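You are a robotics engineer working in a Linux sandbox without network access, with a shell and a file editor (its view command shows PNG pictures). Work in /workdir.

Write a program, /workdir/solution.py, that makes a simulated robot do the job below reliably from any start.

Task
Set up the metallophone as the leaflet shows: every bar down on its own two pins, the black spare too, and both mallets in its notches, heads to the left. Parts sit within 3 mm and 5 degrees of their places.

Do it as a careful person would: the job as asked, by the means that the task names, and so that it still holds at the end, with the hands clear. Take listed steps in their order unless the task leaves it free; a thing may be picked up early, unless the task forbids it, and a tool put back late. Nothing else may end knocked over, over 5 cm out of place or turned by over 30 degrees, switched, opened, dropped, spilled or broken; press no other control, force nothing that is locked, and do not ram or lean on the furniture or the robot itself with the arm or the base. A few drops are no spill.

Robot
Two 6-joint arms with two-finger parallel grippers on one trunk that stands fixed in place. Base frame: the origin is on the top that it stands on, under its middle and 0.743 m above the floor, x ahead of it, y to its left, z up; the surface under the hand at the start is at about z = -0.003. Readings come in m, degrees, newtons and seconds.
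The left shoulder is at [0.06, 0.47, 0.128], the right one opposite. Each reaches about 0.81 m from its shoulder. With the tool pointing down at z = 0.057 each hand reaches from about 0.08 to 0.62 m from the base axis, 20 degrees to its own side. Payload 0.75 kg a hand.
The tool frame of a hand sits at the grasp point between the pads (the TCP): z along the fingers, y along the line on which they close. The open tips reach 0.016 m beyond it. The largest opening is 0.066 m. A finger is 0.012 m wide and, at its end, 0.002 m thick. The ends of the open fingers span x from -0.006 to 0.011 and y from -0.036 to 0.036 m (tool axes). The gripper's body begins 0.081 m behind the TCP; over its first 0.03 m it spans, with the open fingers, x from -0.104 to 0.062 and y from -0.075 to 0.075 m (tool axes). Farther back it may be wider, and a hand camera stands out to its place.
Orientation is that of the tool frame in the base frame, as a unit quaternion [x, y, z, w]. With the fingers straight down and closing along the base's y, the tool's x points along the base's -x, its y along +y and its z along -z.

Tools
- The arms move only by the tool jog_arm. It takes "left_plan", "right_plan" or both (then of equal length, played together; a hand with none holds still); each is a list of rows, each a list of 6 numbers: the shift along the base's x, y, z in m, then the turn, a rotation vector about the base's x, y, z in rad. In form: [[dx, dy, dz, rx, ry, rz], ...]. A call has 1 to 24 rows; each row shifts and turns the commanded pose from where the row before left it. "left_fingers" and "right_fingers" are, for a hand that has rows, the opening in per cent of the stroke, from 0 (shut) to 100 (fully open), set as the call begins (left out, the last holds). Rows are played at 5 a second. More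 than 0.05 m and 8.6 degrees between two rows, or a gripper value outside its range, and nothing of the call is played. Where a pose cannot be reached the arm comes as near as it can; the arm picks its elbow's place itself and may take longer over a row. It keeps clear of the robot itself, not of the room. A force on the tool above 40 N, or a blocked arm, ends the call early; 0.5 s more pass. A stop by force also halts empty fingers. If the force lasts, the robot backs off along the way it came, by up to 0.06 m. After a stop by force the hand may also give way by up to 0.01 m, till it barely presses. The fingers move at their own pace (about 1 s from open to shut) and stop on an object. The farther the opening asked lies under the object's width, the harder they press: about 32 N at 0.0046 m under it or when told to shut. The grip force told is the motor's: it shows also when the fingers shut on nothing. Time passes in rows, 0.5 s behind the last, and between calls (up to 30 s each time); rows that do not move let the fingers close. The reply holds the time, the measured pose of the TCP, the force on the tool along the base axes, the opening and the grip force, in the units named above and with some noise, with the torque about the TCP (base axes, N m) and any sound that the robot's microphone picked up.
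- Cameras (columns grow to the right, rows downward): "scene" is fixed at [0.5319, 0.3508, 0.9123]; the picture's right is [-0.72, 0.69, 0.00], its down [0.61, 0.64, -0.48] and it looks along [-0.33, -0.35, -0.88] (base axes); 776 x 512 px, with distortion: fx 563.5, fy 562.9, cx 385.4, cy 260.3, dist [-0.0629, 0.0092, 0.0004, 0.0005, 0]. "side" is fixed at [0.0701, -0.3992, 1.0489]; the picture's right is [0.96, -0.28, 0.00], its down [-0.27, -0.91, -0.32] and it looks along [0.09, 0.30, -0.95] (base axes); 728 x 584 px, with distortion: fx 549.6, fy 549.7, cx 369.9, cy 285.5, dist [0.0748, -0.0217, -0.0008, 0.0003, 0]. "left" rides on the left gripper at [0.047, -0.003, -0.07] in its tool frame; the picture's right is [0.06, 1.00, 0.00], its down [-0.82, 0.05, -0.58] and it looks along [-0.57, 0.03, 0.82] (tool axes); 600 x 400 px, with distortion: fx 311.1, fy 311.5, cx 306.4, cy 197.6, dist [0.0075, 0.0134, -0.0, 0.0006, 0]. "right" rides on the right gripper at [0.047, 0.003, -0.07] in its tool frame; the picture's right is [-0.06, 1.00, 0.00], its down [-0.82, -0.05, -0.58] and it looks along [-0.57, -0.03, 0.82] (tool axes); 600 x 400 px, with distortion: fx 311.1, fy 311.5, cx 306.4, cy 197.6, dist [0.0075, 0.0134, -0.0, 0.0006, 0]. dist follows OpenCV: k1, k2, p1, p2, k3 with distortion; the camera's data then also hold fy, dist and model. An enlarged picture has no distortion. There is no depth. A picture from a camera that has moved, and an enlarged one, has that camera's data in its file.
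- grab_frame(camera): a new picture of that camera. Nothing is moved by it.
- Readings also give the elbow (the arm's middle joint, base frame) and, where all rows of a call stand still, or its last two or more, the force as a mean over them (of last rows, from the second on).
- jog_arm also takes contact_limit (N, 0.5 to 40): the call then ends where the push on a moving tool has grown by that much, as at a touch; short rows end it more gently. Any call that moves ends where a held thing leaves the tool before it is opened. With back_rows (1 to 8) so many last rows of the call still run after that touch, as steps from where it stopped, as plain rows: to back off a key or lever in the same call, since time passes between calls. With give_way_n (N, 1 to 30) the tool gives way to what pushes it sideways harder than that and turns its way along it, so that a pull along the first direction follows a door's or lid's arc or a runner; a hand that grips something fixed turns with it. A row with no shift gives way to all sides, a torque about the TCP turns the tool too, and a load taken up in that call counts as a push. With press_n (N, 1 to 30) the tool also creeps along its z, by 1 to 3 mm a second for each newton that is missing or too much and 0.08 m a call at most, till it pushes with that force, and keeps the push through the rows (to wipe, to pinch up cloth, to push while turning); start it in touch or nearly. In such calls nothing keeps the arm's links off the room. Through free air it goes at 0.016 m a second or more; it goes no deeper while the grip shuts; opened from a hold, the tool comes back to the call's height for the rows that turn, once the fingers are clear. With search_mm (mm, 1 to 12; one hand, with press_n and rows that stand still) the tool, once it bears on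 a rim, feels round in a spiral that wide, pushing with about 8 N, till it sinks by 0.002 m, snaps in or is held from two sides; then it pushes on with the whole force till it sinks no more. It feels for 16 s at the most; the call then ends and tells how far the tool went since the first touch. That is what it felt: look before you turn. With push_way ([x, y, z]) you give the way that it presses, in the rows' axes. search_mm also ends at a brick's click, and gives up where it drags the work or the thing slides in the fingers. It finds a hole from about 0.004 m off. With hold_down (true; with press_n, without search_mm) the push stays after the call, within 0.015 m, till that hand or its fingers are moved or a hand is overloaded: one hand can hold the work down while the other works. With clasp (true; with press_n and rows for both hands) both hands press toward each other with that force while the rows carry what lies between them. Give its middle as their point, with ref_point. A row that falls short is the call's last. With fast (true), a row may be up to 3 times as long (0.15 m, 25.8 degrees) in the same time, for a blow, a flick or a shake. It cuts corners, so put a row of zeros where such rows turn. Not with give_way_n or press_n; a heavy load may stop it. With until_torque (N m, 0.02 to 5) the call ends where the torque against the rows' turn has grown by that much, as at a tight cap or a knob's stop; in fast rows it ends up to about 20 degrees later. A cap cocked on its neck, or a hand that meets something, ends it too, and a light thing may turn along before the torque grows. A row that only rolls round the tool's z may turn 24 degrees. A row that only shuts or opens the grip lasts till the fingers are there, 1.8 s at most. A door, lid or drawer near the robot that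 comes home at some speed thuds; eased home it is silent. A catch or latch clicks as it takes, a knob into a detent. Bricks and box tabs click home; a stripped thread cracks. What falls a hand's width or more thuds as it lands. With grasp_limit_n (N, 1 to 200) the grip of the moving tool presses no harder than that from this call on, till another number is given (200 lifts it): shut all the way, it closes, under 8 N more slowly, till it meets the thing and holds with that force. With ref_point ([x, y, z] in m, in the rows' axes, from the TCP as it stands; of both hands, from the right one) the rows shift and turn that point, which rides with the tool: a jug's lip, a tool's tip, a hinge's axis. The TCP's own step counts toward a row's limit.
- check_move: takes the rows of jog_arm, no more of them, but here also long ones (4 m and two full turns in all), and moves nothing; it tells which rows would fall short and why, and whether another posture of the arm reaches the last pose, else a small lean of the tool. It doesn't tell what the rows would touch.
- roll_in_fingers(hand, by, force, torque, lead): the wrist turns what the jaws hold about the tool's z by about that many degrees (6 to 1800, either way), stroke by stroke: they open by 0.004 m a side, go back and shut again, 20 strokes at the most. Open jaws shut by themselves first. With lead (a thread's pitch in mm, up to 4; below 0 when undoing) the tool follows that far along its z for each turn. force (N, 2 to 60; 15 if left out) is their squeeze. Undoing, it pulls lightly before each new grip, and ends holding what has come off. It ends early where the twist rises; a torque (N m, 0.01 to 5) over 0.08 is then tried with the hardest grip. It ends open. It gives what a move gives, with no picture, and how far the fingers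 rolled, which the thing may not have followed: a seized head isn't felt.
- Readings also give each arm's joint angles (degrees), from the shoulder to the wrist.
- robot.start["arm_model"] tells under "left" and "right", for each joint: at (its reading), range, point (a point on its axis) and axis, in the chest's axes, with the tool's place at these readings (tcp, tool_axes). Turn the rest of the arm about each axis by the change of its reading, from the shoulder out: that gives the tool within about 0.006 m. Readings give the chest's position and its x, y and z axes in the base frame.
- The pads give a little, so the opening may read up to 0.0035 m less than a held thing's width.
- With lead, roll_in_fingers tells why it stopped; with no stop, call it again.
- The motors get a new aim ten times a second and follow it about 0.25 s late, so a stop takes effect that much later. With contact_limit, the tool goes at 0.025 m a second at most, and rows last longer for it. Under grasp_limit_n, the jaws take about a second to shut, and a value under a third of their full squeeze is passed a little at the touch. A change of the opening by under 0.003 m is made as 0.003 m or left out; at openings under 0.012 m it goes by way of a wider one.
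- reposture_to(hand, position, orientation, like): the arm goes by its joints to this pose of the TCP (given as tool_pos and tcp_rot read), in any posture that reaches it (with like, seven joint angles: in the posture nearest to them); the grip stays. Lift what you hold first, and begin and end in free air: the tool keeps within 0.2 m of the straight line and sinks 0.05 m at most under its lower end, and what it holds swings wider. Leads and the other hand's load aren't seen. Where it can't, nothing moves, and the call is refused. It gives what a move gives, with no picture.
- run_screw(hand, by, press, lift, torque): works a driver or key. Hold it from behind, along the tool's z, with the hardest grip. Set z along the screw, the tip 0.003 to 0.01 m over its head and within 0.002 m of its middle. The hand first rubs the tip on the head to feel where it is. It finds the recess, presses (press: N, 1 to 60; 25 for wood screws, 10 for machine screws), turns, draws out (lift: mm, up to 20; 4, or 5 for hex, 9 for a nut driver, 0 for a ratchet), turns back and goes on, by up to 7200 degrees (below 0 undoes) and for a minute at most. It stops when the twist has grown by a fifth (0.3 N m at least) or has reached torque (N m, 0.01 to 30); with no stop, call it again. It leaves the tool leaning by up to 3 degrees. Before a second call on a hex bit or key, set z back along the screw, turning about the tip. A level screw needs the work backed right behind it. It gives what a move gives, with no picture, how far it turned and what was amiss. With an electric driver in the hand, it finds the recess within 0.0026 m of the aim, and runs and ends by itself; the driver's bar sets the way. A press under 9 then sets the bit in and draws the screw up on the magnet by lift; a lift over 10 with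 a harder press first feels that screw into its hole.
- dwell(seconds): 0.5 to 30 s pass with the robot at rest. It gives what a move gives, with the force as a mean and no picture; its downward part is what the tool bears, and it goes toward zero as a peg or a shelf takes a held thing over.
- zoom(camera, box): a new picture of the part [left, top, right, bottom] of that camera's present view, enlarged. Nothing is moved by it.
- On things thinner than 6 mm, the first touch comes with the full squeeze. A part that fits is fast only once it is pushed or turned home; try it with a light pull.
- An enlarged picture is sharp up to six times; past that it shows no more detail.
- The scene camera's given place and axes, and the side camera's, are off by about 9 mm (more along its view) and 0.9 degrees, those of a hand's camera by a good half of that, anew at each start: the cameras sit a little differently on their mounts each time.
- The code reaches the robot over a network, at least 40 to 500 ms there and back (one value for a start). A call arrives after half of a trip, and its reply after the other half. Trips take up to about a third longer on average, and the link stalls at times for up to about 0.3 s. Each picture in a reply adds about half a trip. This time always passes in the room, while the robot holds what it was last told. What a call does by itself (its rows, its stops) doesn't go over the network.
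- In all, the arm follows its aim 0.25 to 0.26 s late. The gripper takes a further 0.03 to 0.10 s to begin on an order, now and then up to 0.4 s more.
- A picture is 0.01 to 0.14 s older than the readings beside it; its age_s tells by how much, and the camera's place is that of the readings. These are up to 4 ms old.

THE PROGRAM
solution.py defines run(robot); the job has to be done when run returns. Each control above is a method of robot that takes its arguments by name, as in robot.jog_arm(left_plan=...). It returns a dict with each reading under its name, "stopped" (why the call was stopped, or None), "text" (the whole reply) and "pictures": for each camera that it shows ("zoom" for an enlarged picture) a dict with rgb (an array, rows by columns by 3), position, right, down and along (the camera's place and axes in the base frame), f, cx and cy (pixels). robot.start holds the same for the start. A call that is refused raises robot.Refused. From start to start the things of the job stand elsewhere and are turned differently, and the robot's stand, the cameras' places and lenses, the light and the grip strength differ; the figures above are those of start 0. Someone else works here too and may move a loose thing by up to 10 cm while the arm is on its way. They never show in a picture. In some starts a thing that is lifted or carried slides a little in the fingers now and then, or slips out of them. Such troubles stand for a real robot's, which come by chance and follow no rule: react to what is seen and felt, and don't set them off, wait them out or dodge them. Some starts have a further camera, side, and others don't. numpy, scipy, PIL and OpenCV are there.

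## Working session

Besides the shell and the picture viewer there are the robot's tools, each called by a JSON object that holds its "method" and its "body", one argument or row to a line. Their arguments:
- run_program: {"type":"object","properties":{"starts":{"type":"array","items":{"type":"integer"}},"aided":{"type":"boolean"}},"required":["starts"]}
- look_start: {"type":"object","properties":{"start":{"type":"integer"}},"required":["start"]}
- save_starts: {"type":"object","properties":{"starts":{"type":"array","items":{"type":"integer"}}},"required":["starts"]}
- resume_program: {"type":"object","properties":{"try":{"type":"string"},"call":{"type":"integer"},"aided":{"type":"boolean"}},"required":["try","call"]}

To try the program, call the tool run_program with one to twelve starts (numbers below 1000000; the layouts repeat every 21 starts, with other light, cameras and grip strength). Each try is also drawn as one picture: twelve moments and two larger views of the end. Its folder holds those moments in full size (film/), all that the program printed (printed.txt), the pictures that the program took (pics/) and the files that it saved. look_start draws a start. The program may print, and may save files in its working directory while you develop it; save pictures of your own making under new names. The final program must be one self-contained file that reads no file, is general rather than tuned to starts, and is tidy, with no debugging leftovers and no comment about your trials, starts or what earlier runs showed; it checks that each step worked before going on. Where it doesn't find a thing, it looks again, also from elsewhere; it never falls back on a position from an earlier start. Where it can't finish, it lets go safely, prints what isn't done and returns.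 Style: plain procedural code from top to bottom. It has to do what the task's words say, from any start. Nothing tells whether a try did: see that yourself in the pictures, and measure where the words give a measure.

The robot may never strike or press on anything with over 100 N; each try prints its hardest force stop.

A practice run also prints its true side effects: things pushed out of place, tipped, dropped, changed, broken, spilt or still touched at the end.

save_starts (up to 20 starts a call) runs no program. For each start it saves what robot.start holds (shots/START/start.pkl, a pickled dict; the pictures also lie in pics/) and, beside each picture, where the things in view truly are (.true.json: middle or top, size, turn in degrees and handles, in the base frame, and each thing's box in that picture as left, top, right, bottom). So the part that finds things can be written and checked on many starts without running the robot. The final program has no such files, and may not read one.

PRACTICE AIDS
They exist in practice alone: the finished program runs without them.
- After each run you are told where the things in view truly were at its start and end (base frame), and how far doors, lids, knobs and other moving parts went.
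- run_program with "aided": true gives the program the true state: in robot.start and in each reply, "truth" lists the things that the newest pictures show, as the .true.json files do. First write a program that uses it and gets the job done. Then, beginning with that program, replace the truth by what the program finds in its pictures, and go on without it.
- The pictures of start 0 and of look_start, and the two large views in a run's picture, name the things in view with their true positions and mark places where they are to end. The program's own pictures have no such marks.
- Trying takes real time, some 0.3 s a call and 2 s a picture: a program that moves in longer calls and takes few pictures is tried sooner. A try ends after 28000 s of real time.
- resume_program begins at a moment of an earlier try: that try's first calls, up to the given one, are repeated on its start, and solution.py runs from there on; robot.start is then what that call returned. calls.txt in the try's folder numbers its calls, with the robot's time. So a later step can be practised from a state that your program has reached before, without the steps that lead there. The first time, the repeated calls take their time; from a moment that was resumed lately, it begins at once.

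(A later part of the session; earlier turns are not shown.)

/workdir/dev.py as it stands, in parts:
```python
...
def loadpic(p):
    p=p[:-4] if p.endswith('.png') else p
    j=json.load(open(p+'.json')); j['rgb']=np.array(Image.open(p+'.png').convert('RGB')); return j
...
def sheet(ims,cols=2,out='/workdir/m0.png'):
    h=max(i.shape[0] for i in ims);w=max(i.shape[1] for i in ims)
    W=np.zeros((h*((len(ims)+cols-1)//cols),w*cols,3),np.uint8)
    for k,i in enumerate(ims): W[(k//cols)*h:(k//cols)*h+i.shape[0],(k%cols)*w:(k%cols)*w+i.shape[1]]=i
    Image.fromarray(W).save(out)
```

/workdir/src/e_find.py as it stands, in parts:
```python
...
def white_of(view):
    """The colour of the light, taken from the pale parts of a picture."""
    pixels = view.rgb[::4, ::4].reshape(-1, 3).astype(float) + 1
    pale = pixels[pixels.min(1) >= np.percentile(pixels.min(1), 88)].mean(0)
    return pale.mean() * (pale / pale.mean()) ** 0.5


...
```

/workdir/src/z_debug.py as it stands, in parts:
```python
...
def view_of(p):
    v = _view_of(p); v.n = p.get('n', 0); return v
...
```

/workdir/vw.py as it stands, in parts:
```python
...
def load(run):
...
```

```bash
cd /workdir && cat src/e_find.py; cat vw.py; ls runs/021*/ runs/021*/film; python3 vw.py 021 2 1 p84 p85
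```

```text
# ---------------------------------------------------------------- finding the things in a picture

HUES = {'red': 3, 'orange': 24, 'yellow': 47, 'green': 120, 'teal': 183, 'blue': 224, 'purple': 268}
TABLE = np.array([[-0.15, -0.68], [0.78, 0.68]])


def top_view(view, area, height, step):
    """A level plane as seen from above: three channels of tone and one that is 1 where the picture shows it."""
    x, y = (np.arange(low, high, step) for low, high in np.transpose(area))
    points = moved(inv(view.T), np.stack(np.broadcast_arrays(x[None], y[:, None], height), -1)).astype(np.float32)
    pixels = project(view, points)
    seen = in_sight(view, pixels) & (points[..., 2] > 0.4 * norm(points))
    image = np.dstack([sample(cv2.GaussianBlur(view.tone, (0, 0), 0.6), pixels), seen.astype(np.float32)])
    return SimpleNamespace(image=image, corner=np.asarray(area[0]), step=step, height=height)


def strips(top, centres, yaws, across, along):
    """The top view on a grid (mm) about each of many places; the axes are place, along, across, channel."""
    side, way = np.c_[np.cos(yaws), np.sin(yaws)], np.c_[-np.sin(yaws), np.cos(yaws)]
    offsets = way[:, None, None] * np.reshape(along, (-1, 1, 1)) + side[:, None, None] * np.reshape(across, (-1, 1))
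    return sample(top.image, (centres[:, None, None] + offsets * MM - top.corner) / top.step)


def apart(places, scores, distance, count):
    """Indices of the best places that lie at least some distance from each other."""
    order, kept = np.argsort(-scores), []
    while len(order) and len(kept) < count:
        kept.append(order[0])
        order = order[norm(places[order] - places[order[0]]) > distance]
    return np.array(kept, int)


def bar_signs(top, centres, yaws, along):
    """Row by row along supposed bars: both sides show, an end shows, a hole or letter shows; and the tone there."""
    grid = strips(top, centres, yaws, (-17, -13, -7.2, 0, 7.2, 13, 17), along)
    far_left, near_left, left, middle, right, near_right, far_right = np.moveaxis(grid[..., :3], 2, 0)
    sides = np.minimum(np.maximum(norm(left - near_left), norm(left - far_left)),
                       np.maximum(norm(right - near_right), norm(right - far_right))) - norm(left - right)
    end = np.minimum(*(norm(np.roll(line, 2, 1) - np.roll(line, -2, 1)) for line in (left, right))) - 0.04
    peak = (end.clip(0) / cv2.dilate(end.clip(0.01), np.ones((1, 7), np.uint8))) ** 2
    inside = (left + right) / 2
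    spot = norm(middle - inside) - norm(left - right) / 2 - 0.03
    signs = np.stack([np.clip(sides / 0.15, 0, 1), np.clip(end / 0.15, 0, 1) * peak, np.clip(spot / 0.1, 0, 1)], -1)
    seen = grid[:, :, 1:-1, 3].min(2) > 0.99
    return np.where(seen[..., None], signs, np.float32([0.45, 0.05, 0.05])), inside, seen


def bar_pattern(length, along):
    """Weights of those signs for a bar of this length (mm)."""
    reach = np.abs(along)
    ends, holes, letter = np.abs(reach - length / 2), np.abs(reach - NODE * length), reach < 5
    bare = (reach < length / 2 - 6) & (reach > 10)
    parts = [(0, 0.4, reach < length / 2), (0, -0.1, (reach > length / 2 + 3) & (ends < 14)), (1, 0.3, ends < 1.6),
             (1, -0.8, bare), (2, 0.2, holes < 1.6), (2, 0.15, letter), (2, -0.4, bare & (holes > 6))]
    weights = np.zeros((len(along), 3), np.float32)
    for channel, weight, rows in parts:
        weights[:, channel] += weight * rows / rows.sum()
    return weights


def colour_misfit(tones, colour, white):
    """0 where a tone is that of a bar of this colour, rising to 1 where it can't be."""
    rgb = (np.exp(tones @ np.linalg.inv(OPPONENT.T)) - 14).clip(1) / white
    hue, strength, bright = cv2.cvtColor(rgb[None].astype(np.float32), cv2.COLOR_RGB2HSV)[0].T
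    if colour == 'black':
        return np.clip((strength - 0.3) / 0.25, 0, 1) + np.clip((bright - 0.6) / 0.3, 0, 1)
    off = np.abs((hue - HUES[colour] + 180) % 360 - 180) / (7 if HUES[colour] < 60 else 13)
    return np.clip(0.08 * off ** 2, 0, 1) + np.clip((0.3 - strength) / 0.15, 0, 1)


def white_of(view):
    """The colour of the light, taken from the pale parts of a picture."""
    pixels = view.rgb[::4, ::4].reshape(-1, 3).astype(float) + 1
    pale = pixels[pixels.min(1) >= np.percentile(pixels.min(1), 88)].mean(0)
    return pale.mean() * (pale / pale.mean()) ** 0.5


def letter_way(view, T, bar):
    """Above 0 if the bar's letter stands as T has it, below 0 if it stands on its head, 0 if it can't be read."""
    x, y = np.meshgrid(np.arange(-8, 8.1, 0.5), np.arange(9, -9.1, -0.5))
    pixels = project(view, moved(inv(view.T) @ T, np.stack([x, y, x * 0 + BAR_THICK / 2], -1) * MM))
    patch = sample(view.tone, pixels)
    ink = norm(patch - np.median(patch[[0, -1]], (0, 1)))
    if not in_sight(view, pixels[4:-4, 4:-4]).all() or ink.max() < 0.1:
        return 0.0
    drawn = cv2.putText(np.zeros((120, 220), np.uint8), bar.letter, (15, 100), cv2.FONT_HERSHEY_SIMPLEX, 3.5, 255, 13)
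    crops = []
    for image in (ink, drawn):
        left, high, wide, tall = cv2.boundingRect((image > 0.5 * image.max()).astype(np.uint8))
        crop = cv2.resize(image[high:high + tall, left:left + wide].astype(np.float32), (12, 12), interpolation=cv2.INTER_AREA)
        crops.append((crop - crop[::-1, ::-1]).ravel())
    return float(unit(crops[0]) @ unit(crops[1]))


def find_bars(view, area, bars, height):
    """Where each of these bars seems to lie within an area of the table: a list of (bar, pose, score)."""
    top = top_view(view, area, height, 1.25 * MM)
    smooth = cv2.GaussianBlur(top.image[..., :3], (0, 0), 0.8)
    dx, dy = (cv2.Sobel(smooth, cv2.CV_32F, *order) / 8 for order in ((1, 0), (0, 1)))
    twice = [cv2.GaussianBlur(part.sum(2), (0, 0), 3) for part in (2 * dx * dy, dx * dx - dy * dy)]
    edges = cv2.Canny(np.int16(dx * 1000), np.int16(dy * 1000), 15, 30, L2gradient=True)
    at = np.argwhere((edges > 0) & (top.image[..., 3] > 0))
    if len(at) < 30:
        return []
    row, column = at[np.random.default_rng(0).permutation(len(at))[:min(len(at) // 2, 15000)]].T
    yaws = np.tile(np.arctan2(*twice)[row, column] / 2, 2)
    centres = np.tile(np.c_[column, row] * top.step + top.corner, (2, 1))
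    centres += np.c_[np.cos(yaws), np.sin(yaws)] * np.repeat([1, -1], len(row))[:, None] * BAR_WIDTH / 2 * MM
    signs, inside, seen = bar_signs(top, centres, yaws, np.linspace(-33, 33, 10))
    white, tones = white_of(view), np.median(inside, 1)
    uneven = np.median(norm(inside - tones[:, None]), 1)
    best = []
    for colour in {bar.colour for bar in bars}:
        merit = signs[..., 0].mean(1) - 4 * uneven - colour_misfit(tones, colour, white) - 0.3 * (1 - seen.mean(1))
        best += [k for k in apart(centres, merit, 0.018, 14) if merit[k] > 0.1]
    if not best:
        return []
    best = np.unique(best)
    shift, swing = (part.ravel() for part in np.meshgrid(np.array([-1.5, 0, 1.5]) * MM, np.arange(-4, 4.1, 1.6) * DEG))
    yaws = (yaws[best, None] + swing).ravel()
    centres = np.repeat(centres[best], len(shift), 0) + np.c_[np.cos(yaws), np.sin(yaws)] * np.tile(shift, len(best))[:, None]
    along = np.arange(-170, 170.1, 1.25)
    signs, inside, seen = bar_signs(top, centres, yaws, along)
    found = []
    for bar in bars:
        middles = along[np.abs(along) < min(bar.length / MM / 2, 70)]
        patterns = np.array([bar_pattern(bar.length / MM, along - middle).ravel() for middle in middles])
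        scores = signs.reshape(len(signs), -1) @ patterns.T
        middle = middles[scores.argmax(1)]
        rows = np.rint((middle[:, None] + np.linspace(-0.43, 0.43, 14) * bar.length / MM - along[0]) / 1.25).astype(int)
        rows = (np.arange(len(rows))[:, None], rows)
        tones = np.ma.median(np.ma.masked_array(inside[rows], np.repeat(~seen[rows][..., None], 3, 2)), 1).filled(0)
        scores = scores.max(1) - 0.5 * colour_misfit(tones, bar.colour, white)
        places = centres + np.c_[-np.sin(yaws), np.cos(yaws)] * middle[:, None] * MM
        for k in apart(places, scores, 0.02, 2):
            found.append((bar, flat(*places[k], height - BAR_THICK / 2 * MM, yaws[k]), scores[k]))
    return best_claims(found, 0.015)


def best_claims(found, distance):
    """Of (thing, pose, score) entries, the best choice that has no thing twice and no two things in one place."""
    places, things, claims = [], [], {}
    for thing, T, score in sorted(found, key=lambda entry: -entry[2]):
        if score > 0.3:
            near = [k for k, (other, place) in enumerate(places) if gap_between(T, other, place) < distance]
            places += [] if near else [(thing, T)]
            things += [] if thing.name in things else [thing.name]
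            claims.setdefault((near[0] if near else len(places) - 1, things.index(thing.name)), (thing, T, score))
    worth = np.zeros((len(places), len(things)))
    for key, (_, _, score) in claims.items():
        worth[key] = score - 0.3
    return [claims[key] for key in zip(*linear_sum_assignment(-worth)) if key in claims]


def gap_between(T, other, place):
    """How far a pose is from the core of a thing that lies at some place."""
    x, y, _ = moved(inv(place), T[:3, 3])
    return np.hypot(x, max(abs(y) - 0.3 * other.length, 0) if other.is_bar else y)


def find_mallets(view, area, mallets, height):
    """Where mallets seem to lie, each a blue ball with a stick on it: a list of (mallet, pose, score)."""
    top, blueness = top_view(view, area, height, 1.25 * MM), np.float32([0, -0.25, -1])
    blue = np.clip(top.image[..., :3] @ blueness, -0.15, 0.3) * top.image[..., 3]
    blob = cv2.GaussianBlur(blue, (0, 0), 5) - cv2.GaussianBlur(blue, (0, 0), 10)
    peaks = np.argwhere((blob == cv2.dilate(blob, np.ones((11, 11), np.uint8))) & (blob > 0.05))
    found, yaws = [], np.arange(0, 360, 0.75) * DEG
    circle = np.c_[np.cos(yaws), np.sin(yaws), 0 * yaws][::12]
    for row, column in peaks[np.argsort(-blob[tuple(peaks.T)])[:16]]:
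        centre = np.array([column, row]) * top.step + top.corner
        head = moved(inv(view.T), [*centre, height])
        facing = circle @ turn(np.cross(UP, unit(head))).T
        rings = sample(view.tone, project(view, head + np.reshape([3, 7, 15, 19], (4, 1, 1)) * MM * facing))
        rings = np.clip(rings @ blueness / 0.15, 0, 1).mean(1)
        roundness = rings[:2].mean() - rings[2:].mean()
        if roundness < 0.6:
            continue
        grid = strips(top, np.tile(centre, (len(yaws), 1)), yaws, np.arange(-10, 10.1, 2), np.arange(22, 225, 7))
        line = grid[:, :, 3:8, :3]
        one, two = line - grid[:, :, 0:5, :3], line - grid[:, :, 6:11, :3]
        ridge = np.clip(np.sqrt(np.sum(one * two, -1).clip(0)) / 0.08, 0, 1)
        ridge *= (norm(line - np.median(line, 1, keepdims=True)) < 0.2) & (line[..., 2] > 0.15)
        ridge *= line[..., 0] > np.percentile(view.tone[::4, ::4, 0], 90) - 0.35
        merit = np.where(grid[:, :, 3:8, 3] > 0.99, ridge, 0.35).mean(1)
        k, shift = np.unravel_index(merit.argmax(), merit.shape)
        T = flat(*centre, height, yaws[k]) @ pose(((shift - 2) * MM, 0, 0))
        found += [(mallet, T, merit[k, shift] * min(1, roundness + 0.1)) for mallet in mallets]
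    return best_claims(found, 0.012)


def find_frame(view, area, shape):
    """The frame's pose and the fit that backs it, or None."""
    step, size, redness = 2.5 * MM, 180, np.float32([-0.15, 1, -0.4])
    top = top_view(view, np.add(area, [[-size / 2 * step], [size / 2 * step]]), FELT * MM, step)

    def detail(image):
        return np.clip(cv2.GaussianBlur(image, (0, 0), 1) - cv2.GaussianBlur(image, (0, 0), 4), -0.1, 0.1)

    drawn = np.full((size, size), tone(COLOURS['wood']) @ redness, np.float32)
    for s in sorted((s for s in shape if s.kind == 'box'), key=lambda s: s.c[2]):
        corners = (s.c + np.array([(1, 1, 1), (1, -1, 1), (-1, -1, 1), (-1, 1, 1)]) @ s.A.T)[:, :2] / step + size / 2
        cv2.fillConvexPoly(drawn, np.int32(corners * 16), float(tone(COLOURS[s.colour]) @ redness), shift=4)
    seen = cv2.erode(top.image[..., 3], np.ones((5, 5), np.uint8))
    image, drawn, places, scores = detail(top.image[..., :3] @ redness) * seen, detail(drawn), [], []
    for yaw in np.arange(0, 360, 2.5):
        pattern = cv2.warpAffine(drawn, cv2.getRotationMatrix2D((size / 2, size / 2), -yaw, 1), (size, size))
        _, score, _, at = cv2.minMaxLoc(cv2.matchTemplate(image, pattern, cv2.TM_CCORR))
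        places.append([*(np.add(at, size / 2) * step + top.corner), 0.1 * np.cos(yaw * DEG), 0.1 * np.sin(yaw * DEG)])
        scores.append(score)
    places, fits = np.array(places), []
    for x, y, cos, sin in places[apart(places, np.array(scores), 0.012, 4)]:
        T = flat(x, y, 0, np.arctan2(sin, cos))
        fits.append(fit_pose(view, inv(view.T) @ T, shape, doubt([9, 3, 5], [1.5, 1.5, 1.2], pose((0, 0.027, 0.04)))))
    fit = max(fits, key=lambda fit: fit.support * fit.count)
    return fit if fit.support > 0.5 and fit.count > 40 else None
from dev import *
def load(run):
    run=str(run); a,_,b=run.partition(':'); d=sorted(glob.glob(f'/workdir/runs/{int(a):03d}_'+('start'+b if b else '*')))[0]
    L=pickle.load(open(d+'/log.pkl','rb')); L['dir']=d
    L['pics']={}
    calls=open(d+'/calls.txt').read().splitlines(); L['calls']=calls
    files=sorted(f for f in glob.glob(d+'/pics/*.png') if not os.path.basename(f).startswith('000_'))
    files.sort(key=lambda f:int(os.path.basename(f).split('_')[0]))
    jogs={m[0] for m in L['moves']}; last=max([f['n'] for f in L['fits']]+list(jogs))
    ns=[n for n in range(L.get('first',0)+1,last+1) if n not in jogs]
    L['pics']=dict(zip(ns,files)); L['nfiles']=(len(ns),len(files))
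    return L
def fat(S): return [SimpleNamespace(kind=k,c=c.astype(float),A=A.astype(float),colour=col,trust=t,taper=tp) for k,c,A,col,t,tp in S]
def view_for(L,f):
    v=view_of(loadpic(L['pics'][f['n']])); v.hidden=cv2.imdecode(f['hidden'],0); v.T=f['VT']; return v
def refit(L,k,**kw):
    f=L['fits'][k]; v=view_for(L,f)
    return v,fit_pose(v,kw.get('T0',f['T0']),fat(f['shape']),kw.get('cov',f['cov']),fat(f['others']),kw.get('ground',f['ground']))
def logged(L,k,T=None):
    f=L['fits'][k]; v=view_for(L,f)
    T=f['T'] if T is None else T; sh,ot=fat(f['shape']),fat(f['others'])
    return v,refine_pose(v,T,T,np.eye(6)*1e-14,lambda X:edge_points(v,X,sh,ot,f['ground']))
if __name__=='__main__':
    L=load(sys.argv[1]); cols=int(sys.argv[2]); sc=float(sys.argv[3]); ims=[]
    for a in sys.argv[4:]:
        if a[0]=='p':
            v=view_of(loadpic(L['pics'][int(a[1:])])); ims.append(draw(v,[],sc,1.3,a)); continue
        R=[logged(L,int(k)) for k in a.split('+')]
        ims.append(draw(R[0][0],[r[1] for r in R],sc,1.3,' '.join('#%s %s %.2f'%(k,L['fits'][int(k)]['what'],L['fits'][int(k)]['support']) for k in a.split('+'))))
    if os.environ.get('CROP'):
        a,b,c,d=(int(int(v)*sc) for v in os.environ['CROP'].split(',')); ims=[i[b:d,a:c] for i in ims]
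    sheet(ims,cols); print(L['nfiles'])
runs/021_start16/:
calls.txt
film
film.png
log.pkl
pics
printed.txt
solution.py
trace.txt

runs/021_start16/film:
00_0s.png
01_17s.png
02_43s.png
03_65s.png
04_86s.png
05_104s.png
06_138s.png
07_177s.png
08_207s.png
09_248s.png
10_302s.png
11_345s.png
(53, 53)
```

View /workdir/m0.png

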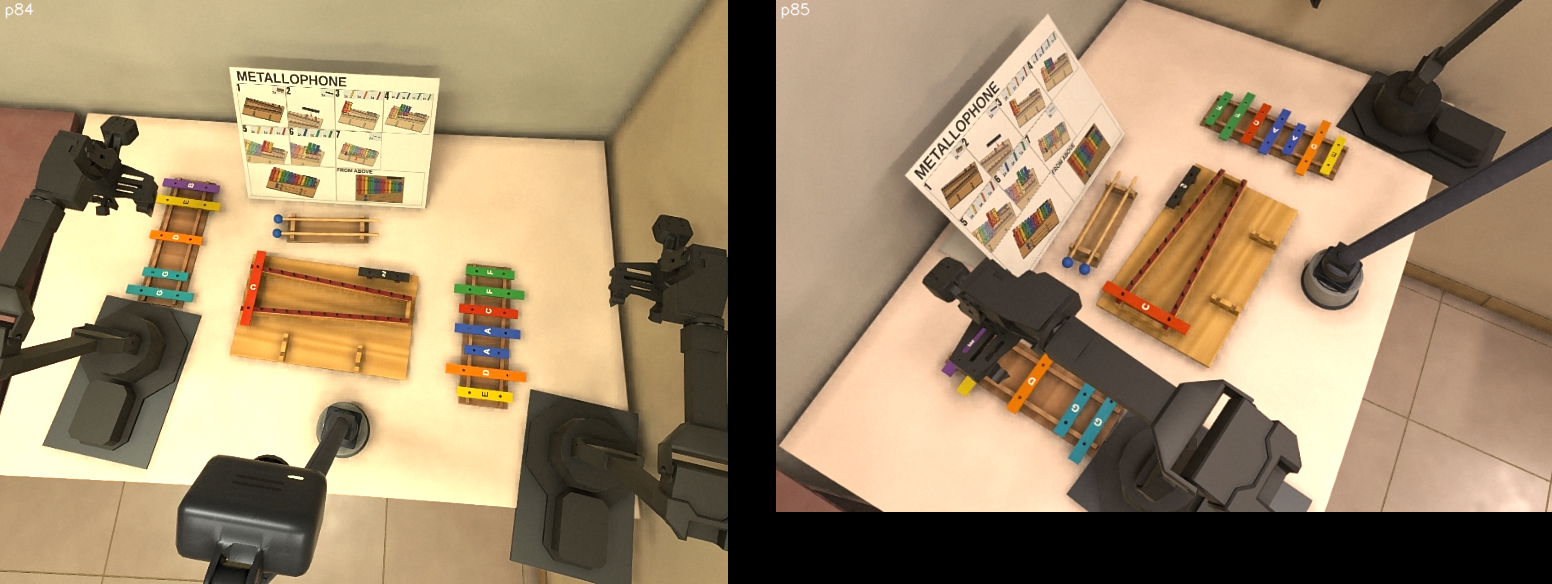

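```bash
cd /workdir && cat dev.py ds.py | head -90; cat > t40.py <<'E'
from vw import *
L=load('021')
for n,kw,o in L['moves']:
    if 103<=n<=132: print(n, o['right_tool_pos'], o['right_elbow'], o['right_joint angles'], o['right_force'], bool(o['stopped']))
v=view_of(loadpic(L['pics'][84]))
print(white_of(v))
for name,(x,y) in dict(lo=(510,375),so=(162,236),ly=(172,201),sy=(502,396),lr=(258,270),sr=(470,310)).items():
    p=v.rgb[y-1:y+2,x-1:x+2].reshape(-1,3).mean(0); print(name,p,cv2.cvtColor(np.float32([[p]]),cv2.COLOR_RGB2HSV), cv2.cvtColor(np.float32([[p/white_of(v)]]),cv2.COLOR_RGB2HSV))
E
python3 t40.py; cat runs/021*/printed.txt | tail
```

```text
import glob,json,sys,time,pickle,os
from PIL import Image
for f in sorted(glob.glob('/workdir/src/[a-y]_*.py')): exec(compile(open(f).read(),f,'exec'),globals())
np.set_printoptions(suppress=True,linewidth=170,precision=3)
def loadpic(p):
    p=p[:-4] if p.endswith('.png') else p
    j=json.load(open(p+'.json')); j['rgb']=np.array(Image.open(p+'.png').convert('RGB')); return j
def draw(view,fits,scale=2,gain=1.3,label=None):
    im=cv2.resize(np.clip(view.rgb*float(gain),0,255).astype(np.uint8),None,fx=scale,fy=scale,interpolation=cv2.INTER_CUBIC)
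    cs,_=cv2.findContours(cv2.resize(view.hidden,None,fx=scale,fy=scale,interpolation=cv2.INTER_NEAREST),cv2.RETR_LIST,cv2.CHAIN_APPROX_NONE)
    cv2.drawContours(im,cs,-1,(90,90,255),1)
    for f in fits:
        if not hasattr(f,'edges'): continue
        for u,g,pl in zip(f.edges.pixels,f.good,f.edges.plain):
            c=((0,255,255) if pl else (0,255,0)) if g>0.4 else ((255,160,255) if pl else (255,0,0))
            cv2.circle(im,tuple(np.round(((u+0.5)*scale-0.5)*4).astype(int)),4,c,-1,cv2.LINE_AA,2)
    if label: cv2.putText(im,label,(4,14),0,0.5,(255,255,255),1,cv2.LINE_AA)
    return im
def sheet(ims,cols=2,out='/workdir/m0.png'):
    h=max(i.shape[0] for i in ims);w=max(i.shape[1] for i in ims)
    W=np.zeros((h*((len(ims)+cols-1)//cols),w*cols,3),np.uint8)
    for k,i in enumerate(ims): W[(k//cols)*h:(k//cols)*h+i.shape[0],(k%cols)*w:(k%cols)*w+i.shape[1]]=i
    Image.fromarray(W).save(out)
from dev import *
def truth(s):
    T={}
    for f in glob.glob(f'/workdir/shots/{s}/pics/*.true.json'):
        for t in json.load(open(f))['things']: T[t['name']]=t
    return T
def tpose(t):
    if 'frame' in t['name']: return flat(t['centre'][0],t['centre'][1],t['foot_top_z'][0],t['yaw']*DEG)
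    T=flat(*t['centre'],t['yaw']*DEG)
    return T@pose((-0.111,0,0)) if 'mallet' in t['name'] else T
103 [0.3133, -0.4684, 0.2163] [0.0148, -0.4709, 0.43] [1.6, -19.8, 0.0, 112.6, -1.7, 87.5, -2.2] [0.5, 0.5, -3.3] False
104 [0.2558, -0.0888, 0.247] [0.1181, -0.3521, 0.404] [63.7, 14.2, 0.0, 67.8, -2.0, 98.0, -1.2] [-2.7, -7.2, -4.9] False
106 [0.3194, -0.4667, 0.2242] [0.0139, -0.472, 0.43] [1.9, -19.9, 0.0, 111.1, -1.5, 87.2, -1.9] [4.5, 0.9, 1.4] False
107 [0.3194, -0.4666, 0.2241] [0.0139, -0.472, 0.43] [1.9, -19.9, 0.0, 111.1, -1.5, 87.2, -2.0] [3.0, 1.1, 2.0] False
109 [0.3194, -0.4666, 0.2241] [0.0139, -0.472, 0.43] [1.9, -19.9, 0.0, 111.1, -1.5, 87.2, -2.0] [4.4, 0.3, 2.6] False
110 [0.2322, -0.3419, 0.2437] [-0.0131, -0.526, 0.4201] [37.6, -28.7, 0.0, 114.2, -1.0, 92.4, -10.3] [1.0, 0.3, -0.3] True
111 [0.3203, -0.4679, 0.2197] [0.0179, -0.4709, 0.4311] [2.1, -19.1, 0.0, 111.3, -2.1, 87.2, -1.7] [-4.5, 1.0, -4.1] False
114 [0.2323, -0.3221, 0.2544] [0.0041, -0.5207, 0.4239] [42.3, -25.6, 0.0, 110.0, -1.8, 94.4, -1.2] [-0.1, -1.2, -2.7] False
116 [0.2305, -0.3198, 0.2542] [0.004, -0.5219, 0.4239] [42.7, -25.6, 0.0, 110.0, -1.5, 94.4, -1.1] [0.0, -0.1, 1.0] True
117 [0.3176, -0.4688, 0.214] [0.0191, -0.472, 0.4311] [2.1, -19.0, 0.0, 112.3, -2.4, 87.0, -2.4] [-4.0, 0.0, -3.2] False
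120 [0.2324, -0.341, 0.2387] [-0.01, -0.525, 0.421] [38.4, -28.1, 0.0, 114.7, -1.7, 92.1, -9.6] [1.9, 0.6, 1.5] True
121 [0.3202, -0.4675, 0.2198] [0.018, -0.472, 0.4309] [2.3, -19.1, 0.0, 111.3, -2.3, 87.2, -1.4] [-4.5, 0.1, -3.3] False
124 [0.2344, -0.3248, 0.256] [0.0031, -0.52, 0.424] [41.4, -25.7, 0.0, 109.6, -1.9, 94.7, -2.7] [-1.7, -2.7, -3.2] False
126 [0.231, -0.3205, 0.2561] [0.0039, -0.522, 0.4239] [42.6, -25.7, 0.0, 109.6, -1.6, 94.6, -2.6] [1.9, 0.3, 0.7] True
127 [0.3167, -0.4693, 0.216] [0.0188, -0.4711, 0.4311] [1.8, -19.0, 0.0, 112.0, -2.1, 87.5, -1.9] [-4.0, 0.4, -3.5] False
130 [0.2338, -0.322, 0.2552] [0.0049, -0.519, 0.425] [41.9, -25.1, 0.0, 109.4, -1.7, 94.8, -1.8] [-0.6, -0.1, -2.3] False
132 [0.2298, -0.318, 0.2558] [0.0061, -0.5208, 0.425] [43.4, -25.3, 0.0, 109.4, -1.7, 94.8, -1.7] [0.3, 0.7, 0.5] True
[217.022 203.408 178.97 ]
lo [192.333  96.111  10.   ] [[[ 28.336   0.948 192.333]]] [[[30.105  0.937  0.886]]]
so [177.667  84.889   9.667] [[[ 26.865   0.946 177.667]]] [[[28.509  0.934  0.819]]]
ly [180.556 144.778   7.111] [[[ 47.623   0.961 180.556]]] [[[50.896  0.952  0.832]]]
sy [178.    143.667  10.   ] [[[ 47.738   0.944 178.   ]]] [[[51.059  0.932  0.82 ]]]
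lr [181.444  52.667  19.778] [[[ 12.206   0.891 181.444]]] [[[12.273  0.868  0.836]]]
sr [155.111  41.889  13.889] [[[ 11.896   0.91  155.111]]] [[[12.085  0.891  0.715]]]
Setback: the long orange bar is not seen under the hand
Setback: the long orange bar is not seen under the hand
Setback: the long orange bar is not where it was seen
Setback: the long orange bar is not where it was seen
Setback: the right arm was stopped: stopped in row 11 (right hand): the arm was blocked (upper arm on something outside); the commanded pose is now the measured one
Setback: the right arm was stopped: stopped in row 4 (right hand): the arm was blocked (upper arm on something outside); the commanded pose is now the measured one
Setback: the right arm was stopped: stopped in row 11 (right hand): the arm was blocked (upper arm on something outside); the commanded pose is now the measured one
Setback: the right arm was stopped: stopped in row 3 (right hand): the arm was blocked (upper arm on something outside); the commanded pose is now the measured one
cut short by the setback limit
setbacks 9 calls 132 pics 53 robot time 345 real 401
```

```bash
cd /workdir && cat src/c_track.py; ls t*.py; grep -l "find_bars\|note_places" t*.py
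```

```text
# ---------------------------------------------------------------- fitting shapes to a picture

OPPONENT = np.array([[0.2, 0.2, 0.2], [0.707, -0.707, 0.0], [0.408, 0.408, -0.816]], np.float32)
BOX_EDGES = np.array([np.roll([[[0, 0, 1], [a, 0, 0], [0, b, 0]]], k, axis=2)[0]
                      for k in range(3) for a in (-1, 1) for b in (-1, 1)], float)


def tone(rgb):
    """Brightness and two hue axes; differences of these don't depend on exposure or colour cast."""
    return np.log(np.asarray(rgb, np.float32) + 14) @ OPPONENT.T


def view_of(picture):
    R = np.array([picture['right'], picture['down'], picture['along']]).T
    rgb = np.asarray(picture['rgb'], np.float32)
    return SimpleNamespace(T=pose(picture['position'], Rotation.from_matrix(R).as_matrix()), rgb=rgb, tone=tone(rgb),
                           f=np.array([picture['f'], picture.get('fy', picture['f'])]),
                           centre=np.array([picture['cx'], picture['cy']]),
                           dist=np.array(picture.get('dist', np.zeros(5))), size=np.array(rgb.shape[1::-1]),
                           hidden=np.zeros(rgb.shape[:2], np.uint8))


def project(view, points):
    """Pixels of points given in the camera's axes."""
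    depth = np.maximum(points[..., 2], 0.005)
    x, y = np.clip(points[..., 0] / depth, -2, 2), np.clip(points[..., 1] / depth, -2, 2)
    k1, k2, p1, p2, k3, fx, fy, cx, cy = np.r_[view.dist, view.f, view.centre].tolist()
    r2 = np.minimum(x * x + y * y, 2.0)
    gain = 1 + r2 * (k1 + r2 * (k2 + r2 * k3)) + 2 * (p1 * y + p2 * x)
    return np.stack([(x * gain + p2 * r2) * fx + cx, (y * gain + p1 * r2) * fy + cy], -1)


def sample(image, pixels):
    """An image's values at an array of pixels with two or more dimensions."""
    grid = pixels.reshape(pixels.shape[0], -1, 2).astype(np.float32)
    values = cv2.remap(image, grid, None, cv2.INTER_LINEAR, borderMode=cv2.BORDER_REPLICATE)
    return values.reshape(pixels.shape[:-1] + image.shape[2:])


def in_sight(view, pixels, margin=3):
    (width, height), x, y = view.size, pixels[..., 0], pixels[..., 1]
    inside = (x > margin) & (y > margin) & (x < width - 1 - margin) & (y < height - 1 - margin)
    return inside & (view.hidden[(y * inside + 0.5).astype(int), (x * inside + 0.5).astype(int)] == 0)


def outline(s):
    """The edges of a solid given in the camera's axes: rows of start, end, outward way, and whether it is a crease."""
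    if s.kind == 'box':
        along, one, two = (BOX_EDGES[:, k] @ s.A.T for k in range(3))
        middle = s.c + one + two
        normals = [unit(BOX_EDGES[:, k] @ np.linalg.inv(s.A)) for k in (1, 2)]
        front = [dot(n, unit(middle)) < -0.02 for n in normals]
        out = np.where(front[0][:, None], two, one)
        keep = front[0] | front[1]
        return (middle - along)[keep], (middle + along)[keep], unit(out)[keep], (front[0] & front[1])[keep]
    radius, axis = norm(s.A[:, 0]), s.A[:, 2]
    if s.kind == 'line':
        return (s.c - axis)[None], (s.c + axis)[None], unit(s.A.T[:1]), np.zeros(1, bool)
    if s.kind == 'rod':
        across = unit(np.cross(axis, s.c))
        out = np.array([across, -across])
        return s.c - axis + out * radius, s.c + axis + out * radius * s.taper, out, np.zeros(2, bool)
    if s.kind == 'ball':
        a = unit(np.cross(s.c, [0.3, 1, 0]))
        b = unit(np.cross(s.c, a))
        radius /= np.sqrt(max(1 - (radius / norm(s.c)) ** 2, 0.1))
    else:
        a, b = unit(s.A[:, 0]), unit(s.A[:, 1])
    angle = np.linspace(0, 2 * np.pi, 17)[:, None]
    ring = np.cos(angle) * a + np.sin(angle) * b
    out = unit(ring[1:] + ring[:-1]) * (1 if s.kind == 'ball' else -1)
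    ring = s.c + ring * radius * 1.015
    start, end = ring[:-1], ring[1:]
    if s.kind == 'hole':
        lower = (start + end) / 2 - axis
        shows = norm(lower * (s.c @ axis / (lower @ axis))[:, None] - s.c) < 0.75 * radius
        start, end, out = np.r_[start, start[shows] - axis], np.r_[end, end[shows] - axis], np.r_[out, out[shows]]
    return start, end, out, np.zeros(len(out), bool)


def first_hit(solids, rays, skip):
    """For rays from the camera: the solid that each meets first (-1 for none), and at what multiple of its length."""
    best, which = np.full(len(rays), np.inf), np.full(len(rays), -1)
    for k, s in enumerate(solids):
        if s.kind in ('hole', 'line'):
            continue
        B = np.linalg.inv(s.A * ([0.85, 0.85, 1] if s.kind == 'rod' else 0.8 if s.kind == 'ball' else 1))
        origin, way = -B @ s.c[:, None], B @ rays.T + 1e-12
        a, b = (-1 - origin) / way, (1 - origin) / way
        near, far = np.minimum(a, b).max(0), np.maximum(a, b).min(0)
        hit = (near < far) & (near > 0) & (near < best) & (skip != k)
        for hole in solids[k + 1:k + 3]:
            if hole.kind == 'hole':
                hit[hit] = norm(rays[hit] * near[hit, None] - hole.c) > norm(hole.A[:, 0])
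        best[hit], which[hit] = near[hit], k
    return which, best


def edge_points(view, T, shape, others, ground):
    """Points on the visible edges of a shape at T (camera's axes), with the change of tone expected across each."""
    solids = placed(shape, T) + list(others)
    rows = []
    for k, s in enumerate(solids[:len(shape)]):
        if s.trust > 0 and not (s.kind == 'hole' and s.A[:, 2] @ s.c > 0):
            edges = outline(s)
            rows.append(np.c_[edges + (np.full(len(edges[0]), k),)])
    rows = np.concatenate(rows)
    start, end = rows[:, 0:3], rows[:, 3:6]
    span = norm(end - start) * view.f[0] / np.maximum((start[:, 2] + end[:, 2]) / 2, 0.06) / 5
    count = np.clip(np.round(span), 1, 150).astype(int)
    index = np.repeat(np.arange(len(rows)), count)
    share = (np.arange(len(index)) - np.repeat(np.cumsum(count) - count, count) + 0.5) / count[index]
    points = start[index] + share[:, None] * (end - start)[index]
    pixels = project(view, points)
    keep = in_sight(view, pixels) & (points[:, 2] > 0.02)
    points, pixels, index = points[keep], pixels[keep], index[keep]
    along, out, crease, owner = unit(end - start)[index], rows[index, 6:9], rows[index, 9] > 0, rows[index, 10].astype(int)
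    tangent = project(view, points + along * MM) - pixels
    normal = unit(tangent[:, ::-1] * [1, -1])
    normal *= np.sign(np.sum(normal * (project(view, points + out * MM) - pixels), 1) + 1e-12)[:, None]
    step = np.c_[normal * points[:, 2:] / view.f * 1.5, np.zeros(len(points))]
    is_hole = np.array([s.kind == 'hole' for s in solids])[owner]
    skip = np.where(is_hole, np.where(np.array([s.kind == 'box' for s in solids])[owner - 1], owner - 1, owner - 2), owner)
    _, inner = first_hit(solids, points - step, skip)
    behind, outer = first_hit(solids, points + step, skip)
    tones = tone([COLOURS[s.colour] for s in solids] + [COLOURS[ground]])
    change = tones[behind] - tones[owner]
    free = is_hole | np.array([s.colour == 'stick' for s in solids])[owner]
    glossy = np.array([s.colour in GLOSSY for s in solids])[owner]
    plain = ~free & (crease | (norm(change) < 0.05))
    weight = np.array([s.trust for s in solids])[owner] * np.clip(span / count, 0.2, 1)[index]
    slack = 1 - 1.5 * MM / norm(points)
    keep = (inner > slack) & (outer > 1 - 4 * MM / norm(points)) & (norm(tangent) > 0.15 * view.f[0] * MM / points[:, 2])
    keep &= ~plain | (np.array([s.colour == 'wood' for s in solids])[owner])
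    change[plain] = [1, 0, 0]
    return SimpleNamespace(points=points[keep], pixels=pixels[keep], normal=normal[keep], change=unit(change[keep]),
                           plain=plain[keep], anyhow=np.float32(np.where(free, 0.8, 0.5 * glossy)[keep]),
                           long=norm(end - start)[index][keep] > 0.05, weight=(weight * np.where(plain, 0.4, 1))[keep], owner=owner[keep])


def some_of(edges, chosen):
    return SimpleNamespace(**{key: value[chosen] for key, value in vars(edges).items()})


def agreement(steps, edges):
    """How well tone steps (points, ..., 3) match those expected; a crease may step either way, some edges anyhow."""
    shape = (-1,) + (1,) * (steps.ndim - 2)
    size, along = norm(steps), dot(steps, edges.change.reshape(shape + (3,)))
    along = np.where(edges.plain.reshape(shape), np.abs(along), np.maximum(along, 0))
    return np.maximum(edges.anyhow.reshape(shape) * size, along * along / (size + 1e-6))


def find_edges(view, edges, reach):
    """For each edge point: how far along its normal the matching edge lies in the picture, and how clear it is.

    Tones tell which edge it is; the plain pixel values tell where, since blur doesn't shift their steepest place.
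    """
    offsets = np.arange(-reach - 2, reach + 2.01, 0.5)
    line = edges.pixels[:, None] + offsets[:, None] * edges.normal[:, None]
    side = edges.normal[:, None, ::-1] * [1, -1]
    profile = sum(sample(view.rgb, line + k * side) for k in (-1.5, -0.5, 0.5, 1.5)) / 4
    profile = (profile[:, :-2] + profile[:, 1:-1] + profile[:, 2:]) / 3
    steps = tone(profile[:, 4:]) - tone(profile[:, :-4])
    match, offsets = agreement(steps, edges), offsets[3:-3]
    steep = match * norm(profile[:, 4:] - profile[:, :-4]) / (norm(steps) + 1e-6)
    peak = (steep[:, 1:-1] >= steep[:, 2:]) & (steep[:, 1:-1] > steep[:, :-2])
    merit = peak * np.sqrt(match[:, 1:-1]) * np.exp(-0.5 * (offsets[1:-1] / reach) ** 2)
    at, row = merit.argmax(1) + 1, np.arange(len(match))
    before, top, after = steep[row, at - 1], steep[row, at], steep[row, at + 1]
    fine = np.clip(0.25 * (before - after) / np.minimum(before - 2 * top + after, -1e-9), -0.25, 0.25)
    return offsets[at] + fine, np.clip((match[row, at] - 0.015) / 0.06, 0, 1) * (merit.max(1) > 0)


def edge_slopes(view, T, edges):
    """How far each edge point goes along its normal (pixels) for a twist of the shape in its own axes."""
    x, y, z = edges.points.T
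    n = edges.normal * view.f
    pull = np.c_[n[:, 0] / z, n[:, 1] / z, -(n[:, 0] * x + n[:, 1] * y) / z ** 2] @ T[:3, :3]
    return np.c_[pull, np.cross(moved(inv(T), edges.points), pull)]


def search_pose(view, T, cov, edges, widest):
    """Tries many poses around T, narrowing in on the one at which the picture supports these edges best."""
    if len(edges.points) < 8:
        return T
    random = np.random.default_rng(0)
    edges = some_of(edges, random.permutation(len(edges.points))[:260])
    local = moved(inv(T), edges.points)
    pivot = pose(local.mean(0))
    prior = carry(inv(pivot)) @ cov @ carry(inv(pivot)).T
    slopes, local, stiff = edge_slopes(view, T @ pivot, edges), local - local.mean(0), np.linalg.inv(prior)
    trials = random.multivariate_normal(np.zeros(6), prior * 1.5, min(900000 // len(local), 9000))
    trials[0] = 0
    blur = np.clip(np.sqrt(np.mean(np.sum(slopes @ prior * slopes, 1))) / 4, 1.2, widest)
    while True:
        soft = cv2.GaussianBlur(view.tone, (0, 0), blur * 0.7)
        R = T[:3, :3] @ turn(trials[:, 3:])
        points = (local @ R.reshape(-1, 3).T).reshape(len(local), -1, 3) + moved(T @ pivot, trials[:, :3])
        pixels, step = project(view, np.float32(points)), np.float32(edges.normal[:, None] * blur)
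        match = agreement(sample(soft, pixels + step) - sample(soft, pixels - step), edges)
        match = np.where(in_sight(view, pixels, 0), match / (match + 0.1), 0.15)
        score = edges.weight @ match / edges.weight.sum() - 0.002 * np.sum(trials @ stiff * trials, 1)
        best = trials[np.argsort(-score)[:30]]
        if blur < 1.2:
            return T @ pivot @ twist(best[0]) @ inv(pivot)
        blur *= 0.7
        near = np.linalg.inv(slopes.T @ slopes / len(slopes) / (1.5 * blur) ** 2 + stiff * 4)
        trials = np.r_[best, np.repeat(best, 30, 0) + random.multivariate_normal(np.zeros(6), near, 900)]


def refine_pose(view, T, T0, cov, edges_at):
    """Draws a shape from T onto the nearest edges. support is the share of them that show, off the way from T0 in sigmas."""
    stiff = np.linalg.inv(cov)
    for reach in (4.0, 3.0, 2.0, 2.0):
        edges = edges_at(T)
        if len(edges.points) < 8:
            return SimpleNamespace(T=T0, support=0.0, count=0, off=0.0)
        gap, clear = find_edges(view, edges, reach)
        slopes, so_far, d = edge_slopes(view, T, edges), twist_of(inv(T0) @ T), np.zeros(6)
        for _ in range(4):
            weight = edges.weight * clear / (1 + ((gap - slopes @ d) / (0.3 * reach)) ** 2) ** 2
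            d = np.linalg.solve((slopes.T * weight) @ slopes + stiff, (slopes.T * weight) @ gap - stiff @ so_far)
        T = T @ twist(d)
    good, firm, so_far = clear * (np.abs(gap - slopes @ d) < 1.2), edges.weight * ~edges.plain, twist_of(inv(T0) @ T)
    return SimpleNamespace(T=T, support=firm @ good / (firm.sum() + 1e-9), count=firm @ good, edges=edges, good=good,
                           off=np.sqrt(so_far @ stiff @ so_far), lines=slopes[edges.long])


def merit_of(fit):
    return fit.support - 0.002 * fit.off ** 2


def fit_pose(view, T0, shape, cov, others=(), ground='table'):
    """Fits a shape expected at T0 (camera's axes) with covariance cov (its own axes) to the edges in a picture.

    A second search keeps the long edges where the first one has put them and looks for the small features alone.
    """
    def edges_at(T):
        return edge_points(view, T, shape, others, ground)

    first = refine_pose(view, search_pose(view, T0, cov, edges_at(T0), 5.0), T0, cov, edges_at)
    if first.count < 8:
        return first
    held = first.lines.T @ first.lines / max(len(first.lines), 1) / 0.8 ** 2
    left = np.linalg.inv(held + np.linalg.inv(cov))
    T = T0 @ twist(left @ held @ twist_of(inv(T0) @ first.T))
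    edges = edges_at(T)
    second = refine_pose(view, search_pose(view, T, left * 1.5, some_of(edges, ~edges.long), 2.4), T0, cov, edges_at)
    return max(first, second, key=merit_of)


def hide_fingers(view, mount, width):
    """Marks the part of a hand's picture that its fingers and their carriages cover."""
    view.hidden[:] = 0
    for side in (-1, 1):
        outer, inner = FINGER[1] + 2.2 * (FINGER[0] - FINGER[1]), FINGER[3] + 1.8 * (FINGER[4] - FINGER[3])
        finger = np.vstack([outer, FINGER[1:4], inner])
        carriage = np.array([(x, y, z) for x, z in ((27, -41), (0, -55), (22, -55)) for y in (8, 60)]) * MM
        for points in (finger, carriage):
            pixels = project(view, moved(inv(mount), (points + (0, width / 2, 0)) * (1, side, 1)))
            cv2.fillConvexPoly(view.hidden, cv2.convexHull(np.round(pixels).astype(np.int32)), 1)
    view.hidden = cv2.dilate(view.hidden, np.ones((9, 9), np.uint8))
t1.py
t10.py
t11.py
t12.py
t13.py
t14.py
t15.py
t16.py
t17.py
t18.py
t19.py
t2.py
t20.py
t21.py
t22.py
t23.py
t24.py
t25.py
t3.py
t30.py
t31.py
t32.py
t33.py
t34.py
t35.py
t36.py
t37.py
t38.py
t4.py
t40.py
t5.py
t6.py
t7.py
t8.py
t9.py
tab.py
tri.py
t11.py
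```

```bash
cd /workdir && cat t11.py; cat t38.py; grep -n "orange" runs/021*/trace.txt | head -8 | cut -c1-220; cat > t41.py <<'E'
from dev import *
ims=[]
for s in range(21):
    f=sorted(glob.glob(f'/workdir/shots/{s}/pics/*side.png')) or sorted(glob.glob(f'/workdir/shots/{s}/pics/*scene.png'))
    im=cv2.resize(np.array(Image.open(f[0]).convert('RGB')),(320,240),interpolation=cv2.INTER_AREA); cv2.putText(im,str(s),(4,20),0,0.7,(255,0,0),2); ims.append(im)
sheet(ims,6)
E
python3 t41.py
```

```text
from ds import *
P=[q for q in leaflet_steps() if q.is_bar]
C=pickle.load(open('truecams.pkl','rb'))
rows=[]
for s in range(int(sys.argv[1]),int(sys.argv[2])):
    T=truth(s)
    for cam in ('scene','side'):
        v=view_of(loadpic(f'shots/{s}/pics/000_{cam}')); t=time.time()
        out=find_bars(v,TABLE,P,0.016); t=time.time()-t; txt=''
        for b,X,sc in out:
            Xt=v.T@inv(C[s,cam])@tpose(T[b.name]); a,c=(project(v,moved(inv(v.T),Z[:3,3])) for Z in (X,Xt))
            d=norm(a-c)*norm(Xt[:3,3]-v.T[:3,3])/v.f[0]*1000; dy=wrap(2*(yaw_of(X)-yaw_of(Xt)))/2/DEG
            ok=d<9 and abs(dy)<8; lw=letter_way(v,X,b)*np.sign(np.cos(yaw_of(X)-yaw_of(Xt)))
            rows.append((ok,sc,lw,norm(Xt[:3,3]-v.T[:3,3])/v.f[0]*1000,cam=='side'))
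            if not ok and sc>0.4: txt+=f' BAD {b.name} {sc:.2f} d={d:.0f}'
        print(s,cam,f'{t:.1f}s',sum(r[0] and r[1]>0.45 for r in rows[-len(out):]),txt)
R=np.array(rows,float); g=R[:,0]>0
print('good',np.histogram(R[g,1],np.arange(0,1.11,0.1))[0],'bad',np.histogram(R[~g,1],np.arange(0,1.11,0.1))[0]); print('letter',np.histogram(R[g&(R[:,1]>0.45),2],np.arange(-1,1.01,0.2))[0])
from vw import *
from collections import defaultdict
FS=frame_shape(); R=defaultdict(list); H=defaultdict(list)
L=load(sys.argv[1])
for k,f in enumerate(L['fits']):
    if sys.argv[1]=='19' and (150<k<290 or k>470 and f['what']!='ball'): continue
    if f['what']=='fingers': sh=fat(f['shape'])
    elif f['what']=='frame':
        if k%2: continue
        sh=FS+fat(f['shape'])[len(FS):]
    elif f['what']=='ball': sh=mallet_shape()
    else: sh=bar_shape(f['what'],np.round((f['shape'][0][2][1,1]*2/MM+0.44)*2)/2)
    v=view_for(L,f); q=fit_pose(v,f['T0'],sh,f['cov'],fat(f['others']),f['ground'])
    key=(f['what'] if f['what'] in('frame','ball','fingers') else 'bar')+' '+f['caller']
    R[key].append((q.support,f['support'],k))
    if key.startswith('bar') and q.support>0.9:
        ln=sh[0].A[1,1]*2; face=list(product((-6*MM,6*MM),np.linspace(-0.45,0.45,20)*ln,(0.0025,))); px=project(v,moved(q.T,face))
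        rgb=sample(v.rgb,px)[in_sight(v,px)]/white_of(v); h,s,b=cv2.cvtColor(rgb[None].astype(np.float32),cv2.COLOR_RGB2HSV)[0].T
        i=s>np.median(s); H[f['what'],L['pics'][f['n']][-9:-4]].append((np.median((h[i]+30)%360-30),np.percentile(s,70)))
for key,a in sorted(R.items()):
    a=np.array(sorted(a)); print('%-22s n %3d old med %.2f new q10 %.2f med %.2f low:'%(key,len(a),np.median(a[:,1]),*np.percentile(a[:,0],(10,50))),' '.join('#%d:%.2f'%(k,s) for s,o,k in a[:7]))
print(' | '.join('%s %s %.0f..%.0f s%.2f'%(c,w[-1:]+w[-2:-1],*np.percentile(np.array(a)[:,0],(0,100)),np.array(a)[:,1].min()) for (c,w),a in sorted(H.items())))
1:   0    0.0  spot h 14 s-blue:0.91 l-green:0.91 s-green:0.89 s-yellow:0.82 l-blue:0.82 s-red:0.80 s-teal:0.74 l-teal:0.74 l-red:0.66 l-orange:0.56 s-orange:0.54 l-yellow:0.54 s-black:0.45
2:   0    0.0  spot h 14 l-purple:0.95 s-teal:0.91 l-green:0.85 s-blue:0.85 s-black:0.84 l-blue:0.84 s-green:0.78 l-yellow:0.70 l-red:0.60 s-yellow:0.60 l-teal:0.59 s-orange:0.54 l-orange:0.43
39:  19   42.6    spot h 14 s-black:0.82 s-orange:0.63 l-yellow:0.46 l-orange:0.36 s-teal:0.34 l-purple:0.33 s-red:0.30
42:  19   42.6    fit#17 orange sup 0.88 n 112 off 1.0 [ 0.2 -0.2 -2.9] [ 3.6  1.4 -0.6] 1.0 0.5 0.9
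87:  41   86.2    spot h 3 s-blue:0.93 l-green:0.92 l-purple:0.91 s-green:0.90 l-blue:0.84 l-teal:0.79 s-teal:0.78 s-red:0.72 l-red:0.67 s-yellow:0.57 l-orange:0.56 l-yellow:0.42
88:  41   86.2    spot h 18 l-green:0.93 s-blue:0.92 l-purple:0.89 s-green:0.88 l-blue:0.79 s-red:0.73 l-teal:0.73 s-teal:0.71 l-red:0.66 l-yellow:0.47 l-orange:0.53
89:  41   86.2    spot h 34 s-blue:0.87 l-purple:0.86 s-green:0.83 l-green:0.82 l-blue:0.74 s-teal:0.68 s-orange:0.66 l-red:0.61 l-teal:0.62 s-yellow:0.60 l-orange:0.49
90:  41   86.2    spot h 52 s-blue:0.77 l-purple:0.75 s-green:0.73 l-green:0.72 s-orange:0.71 l-orange:0.66 s-yellow:0.65 l-blue:0.62 s-teal:0.61 l-teal:0.51 l-yellow:0.41
```

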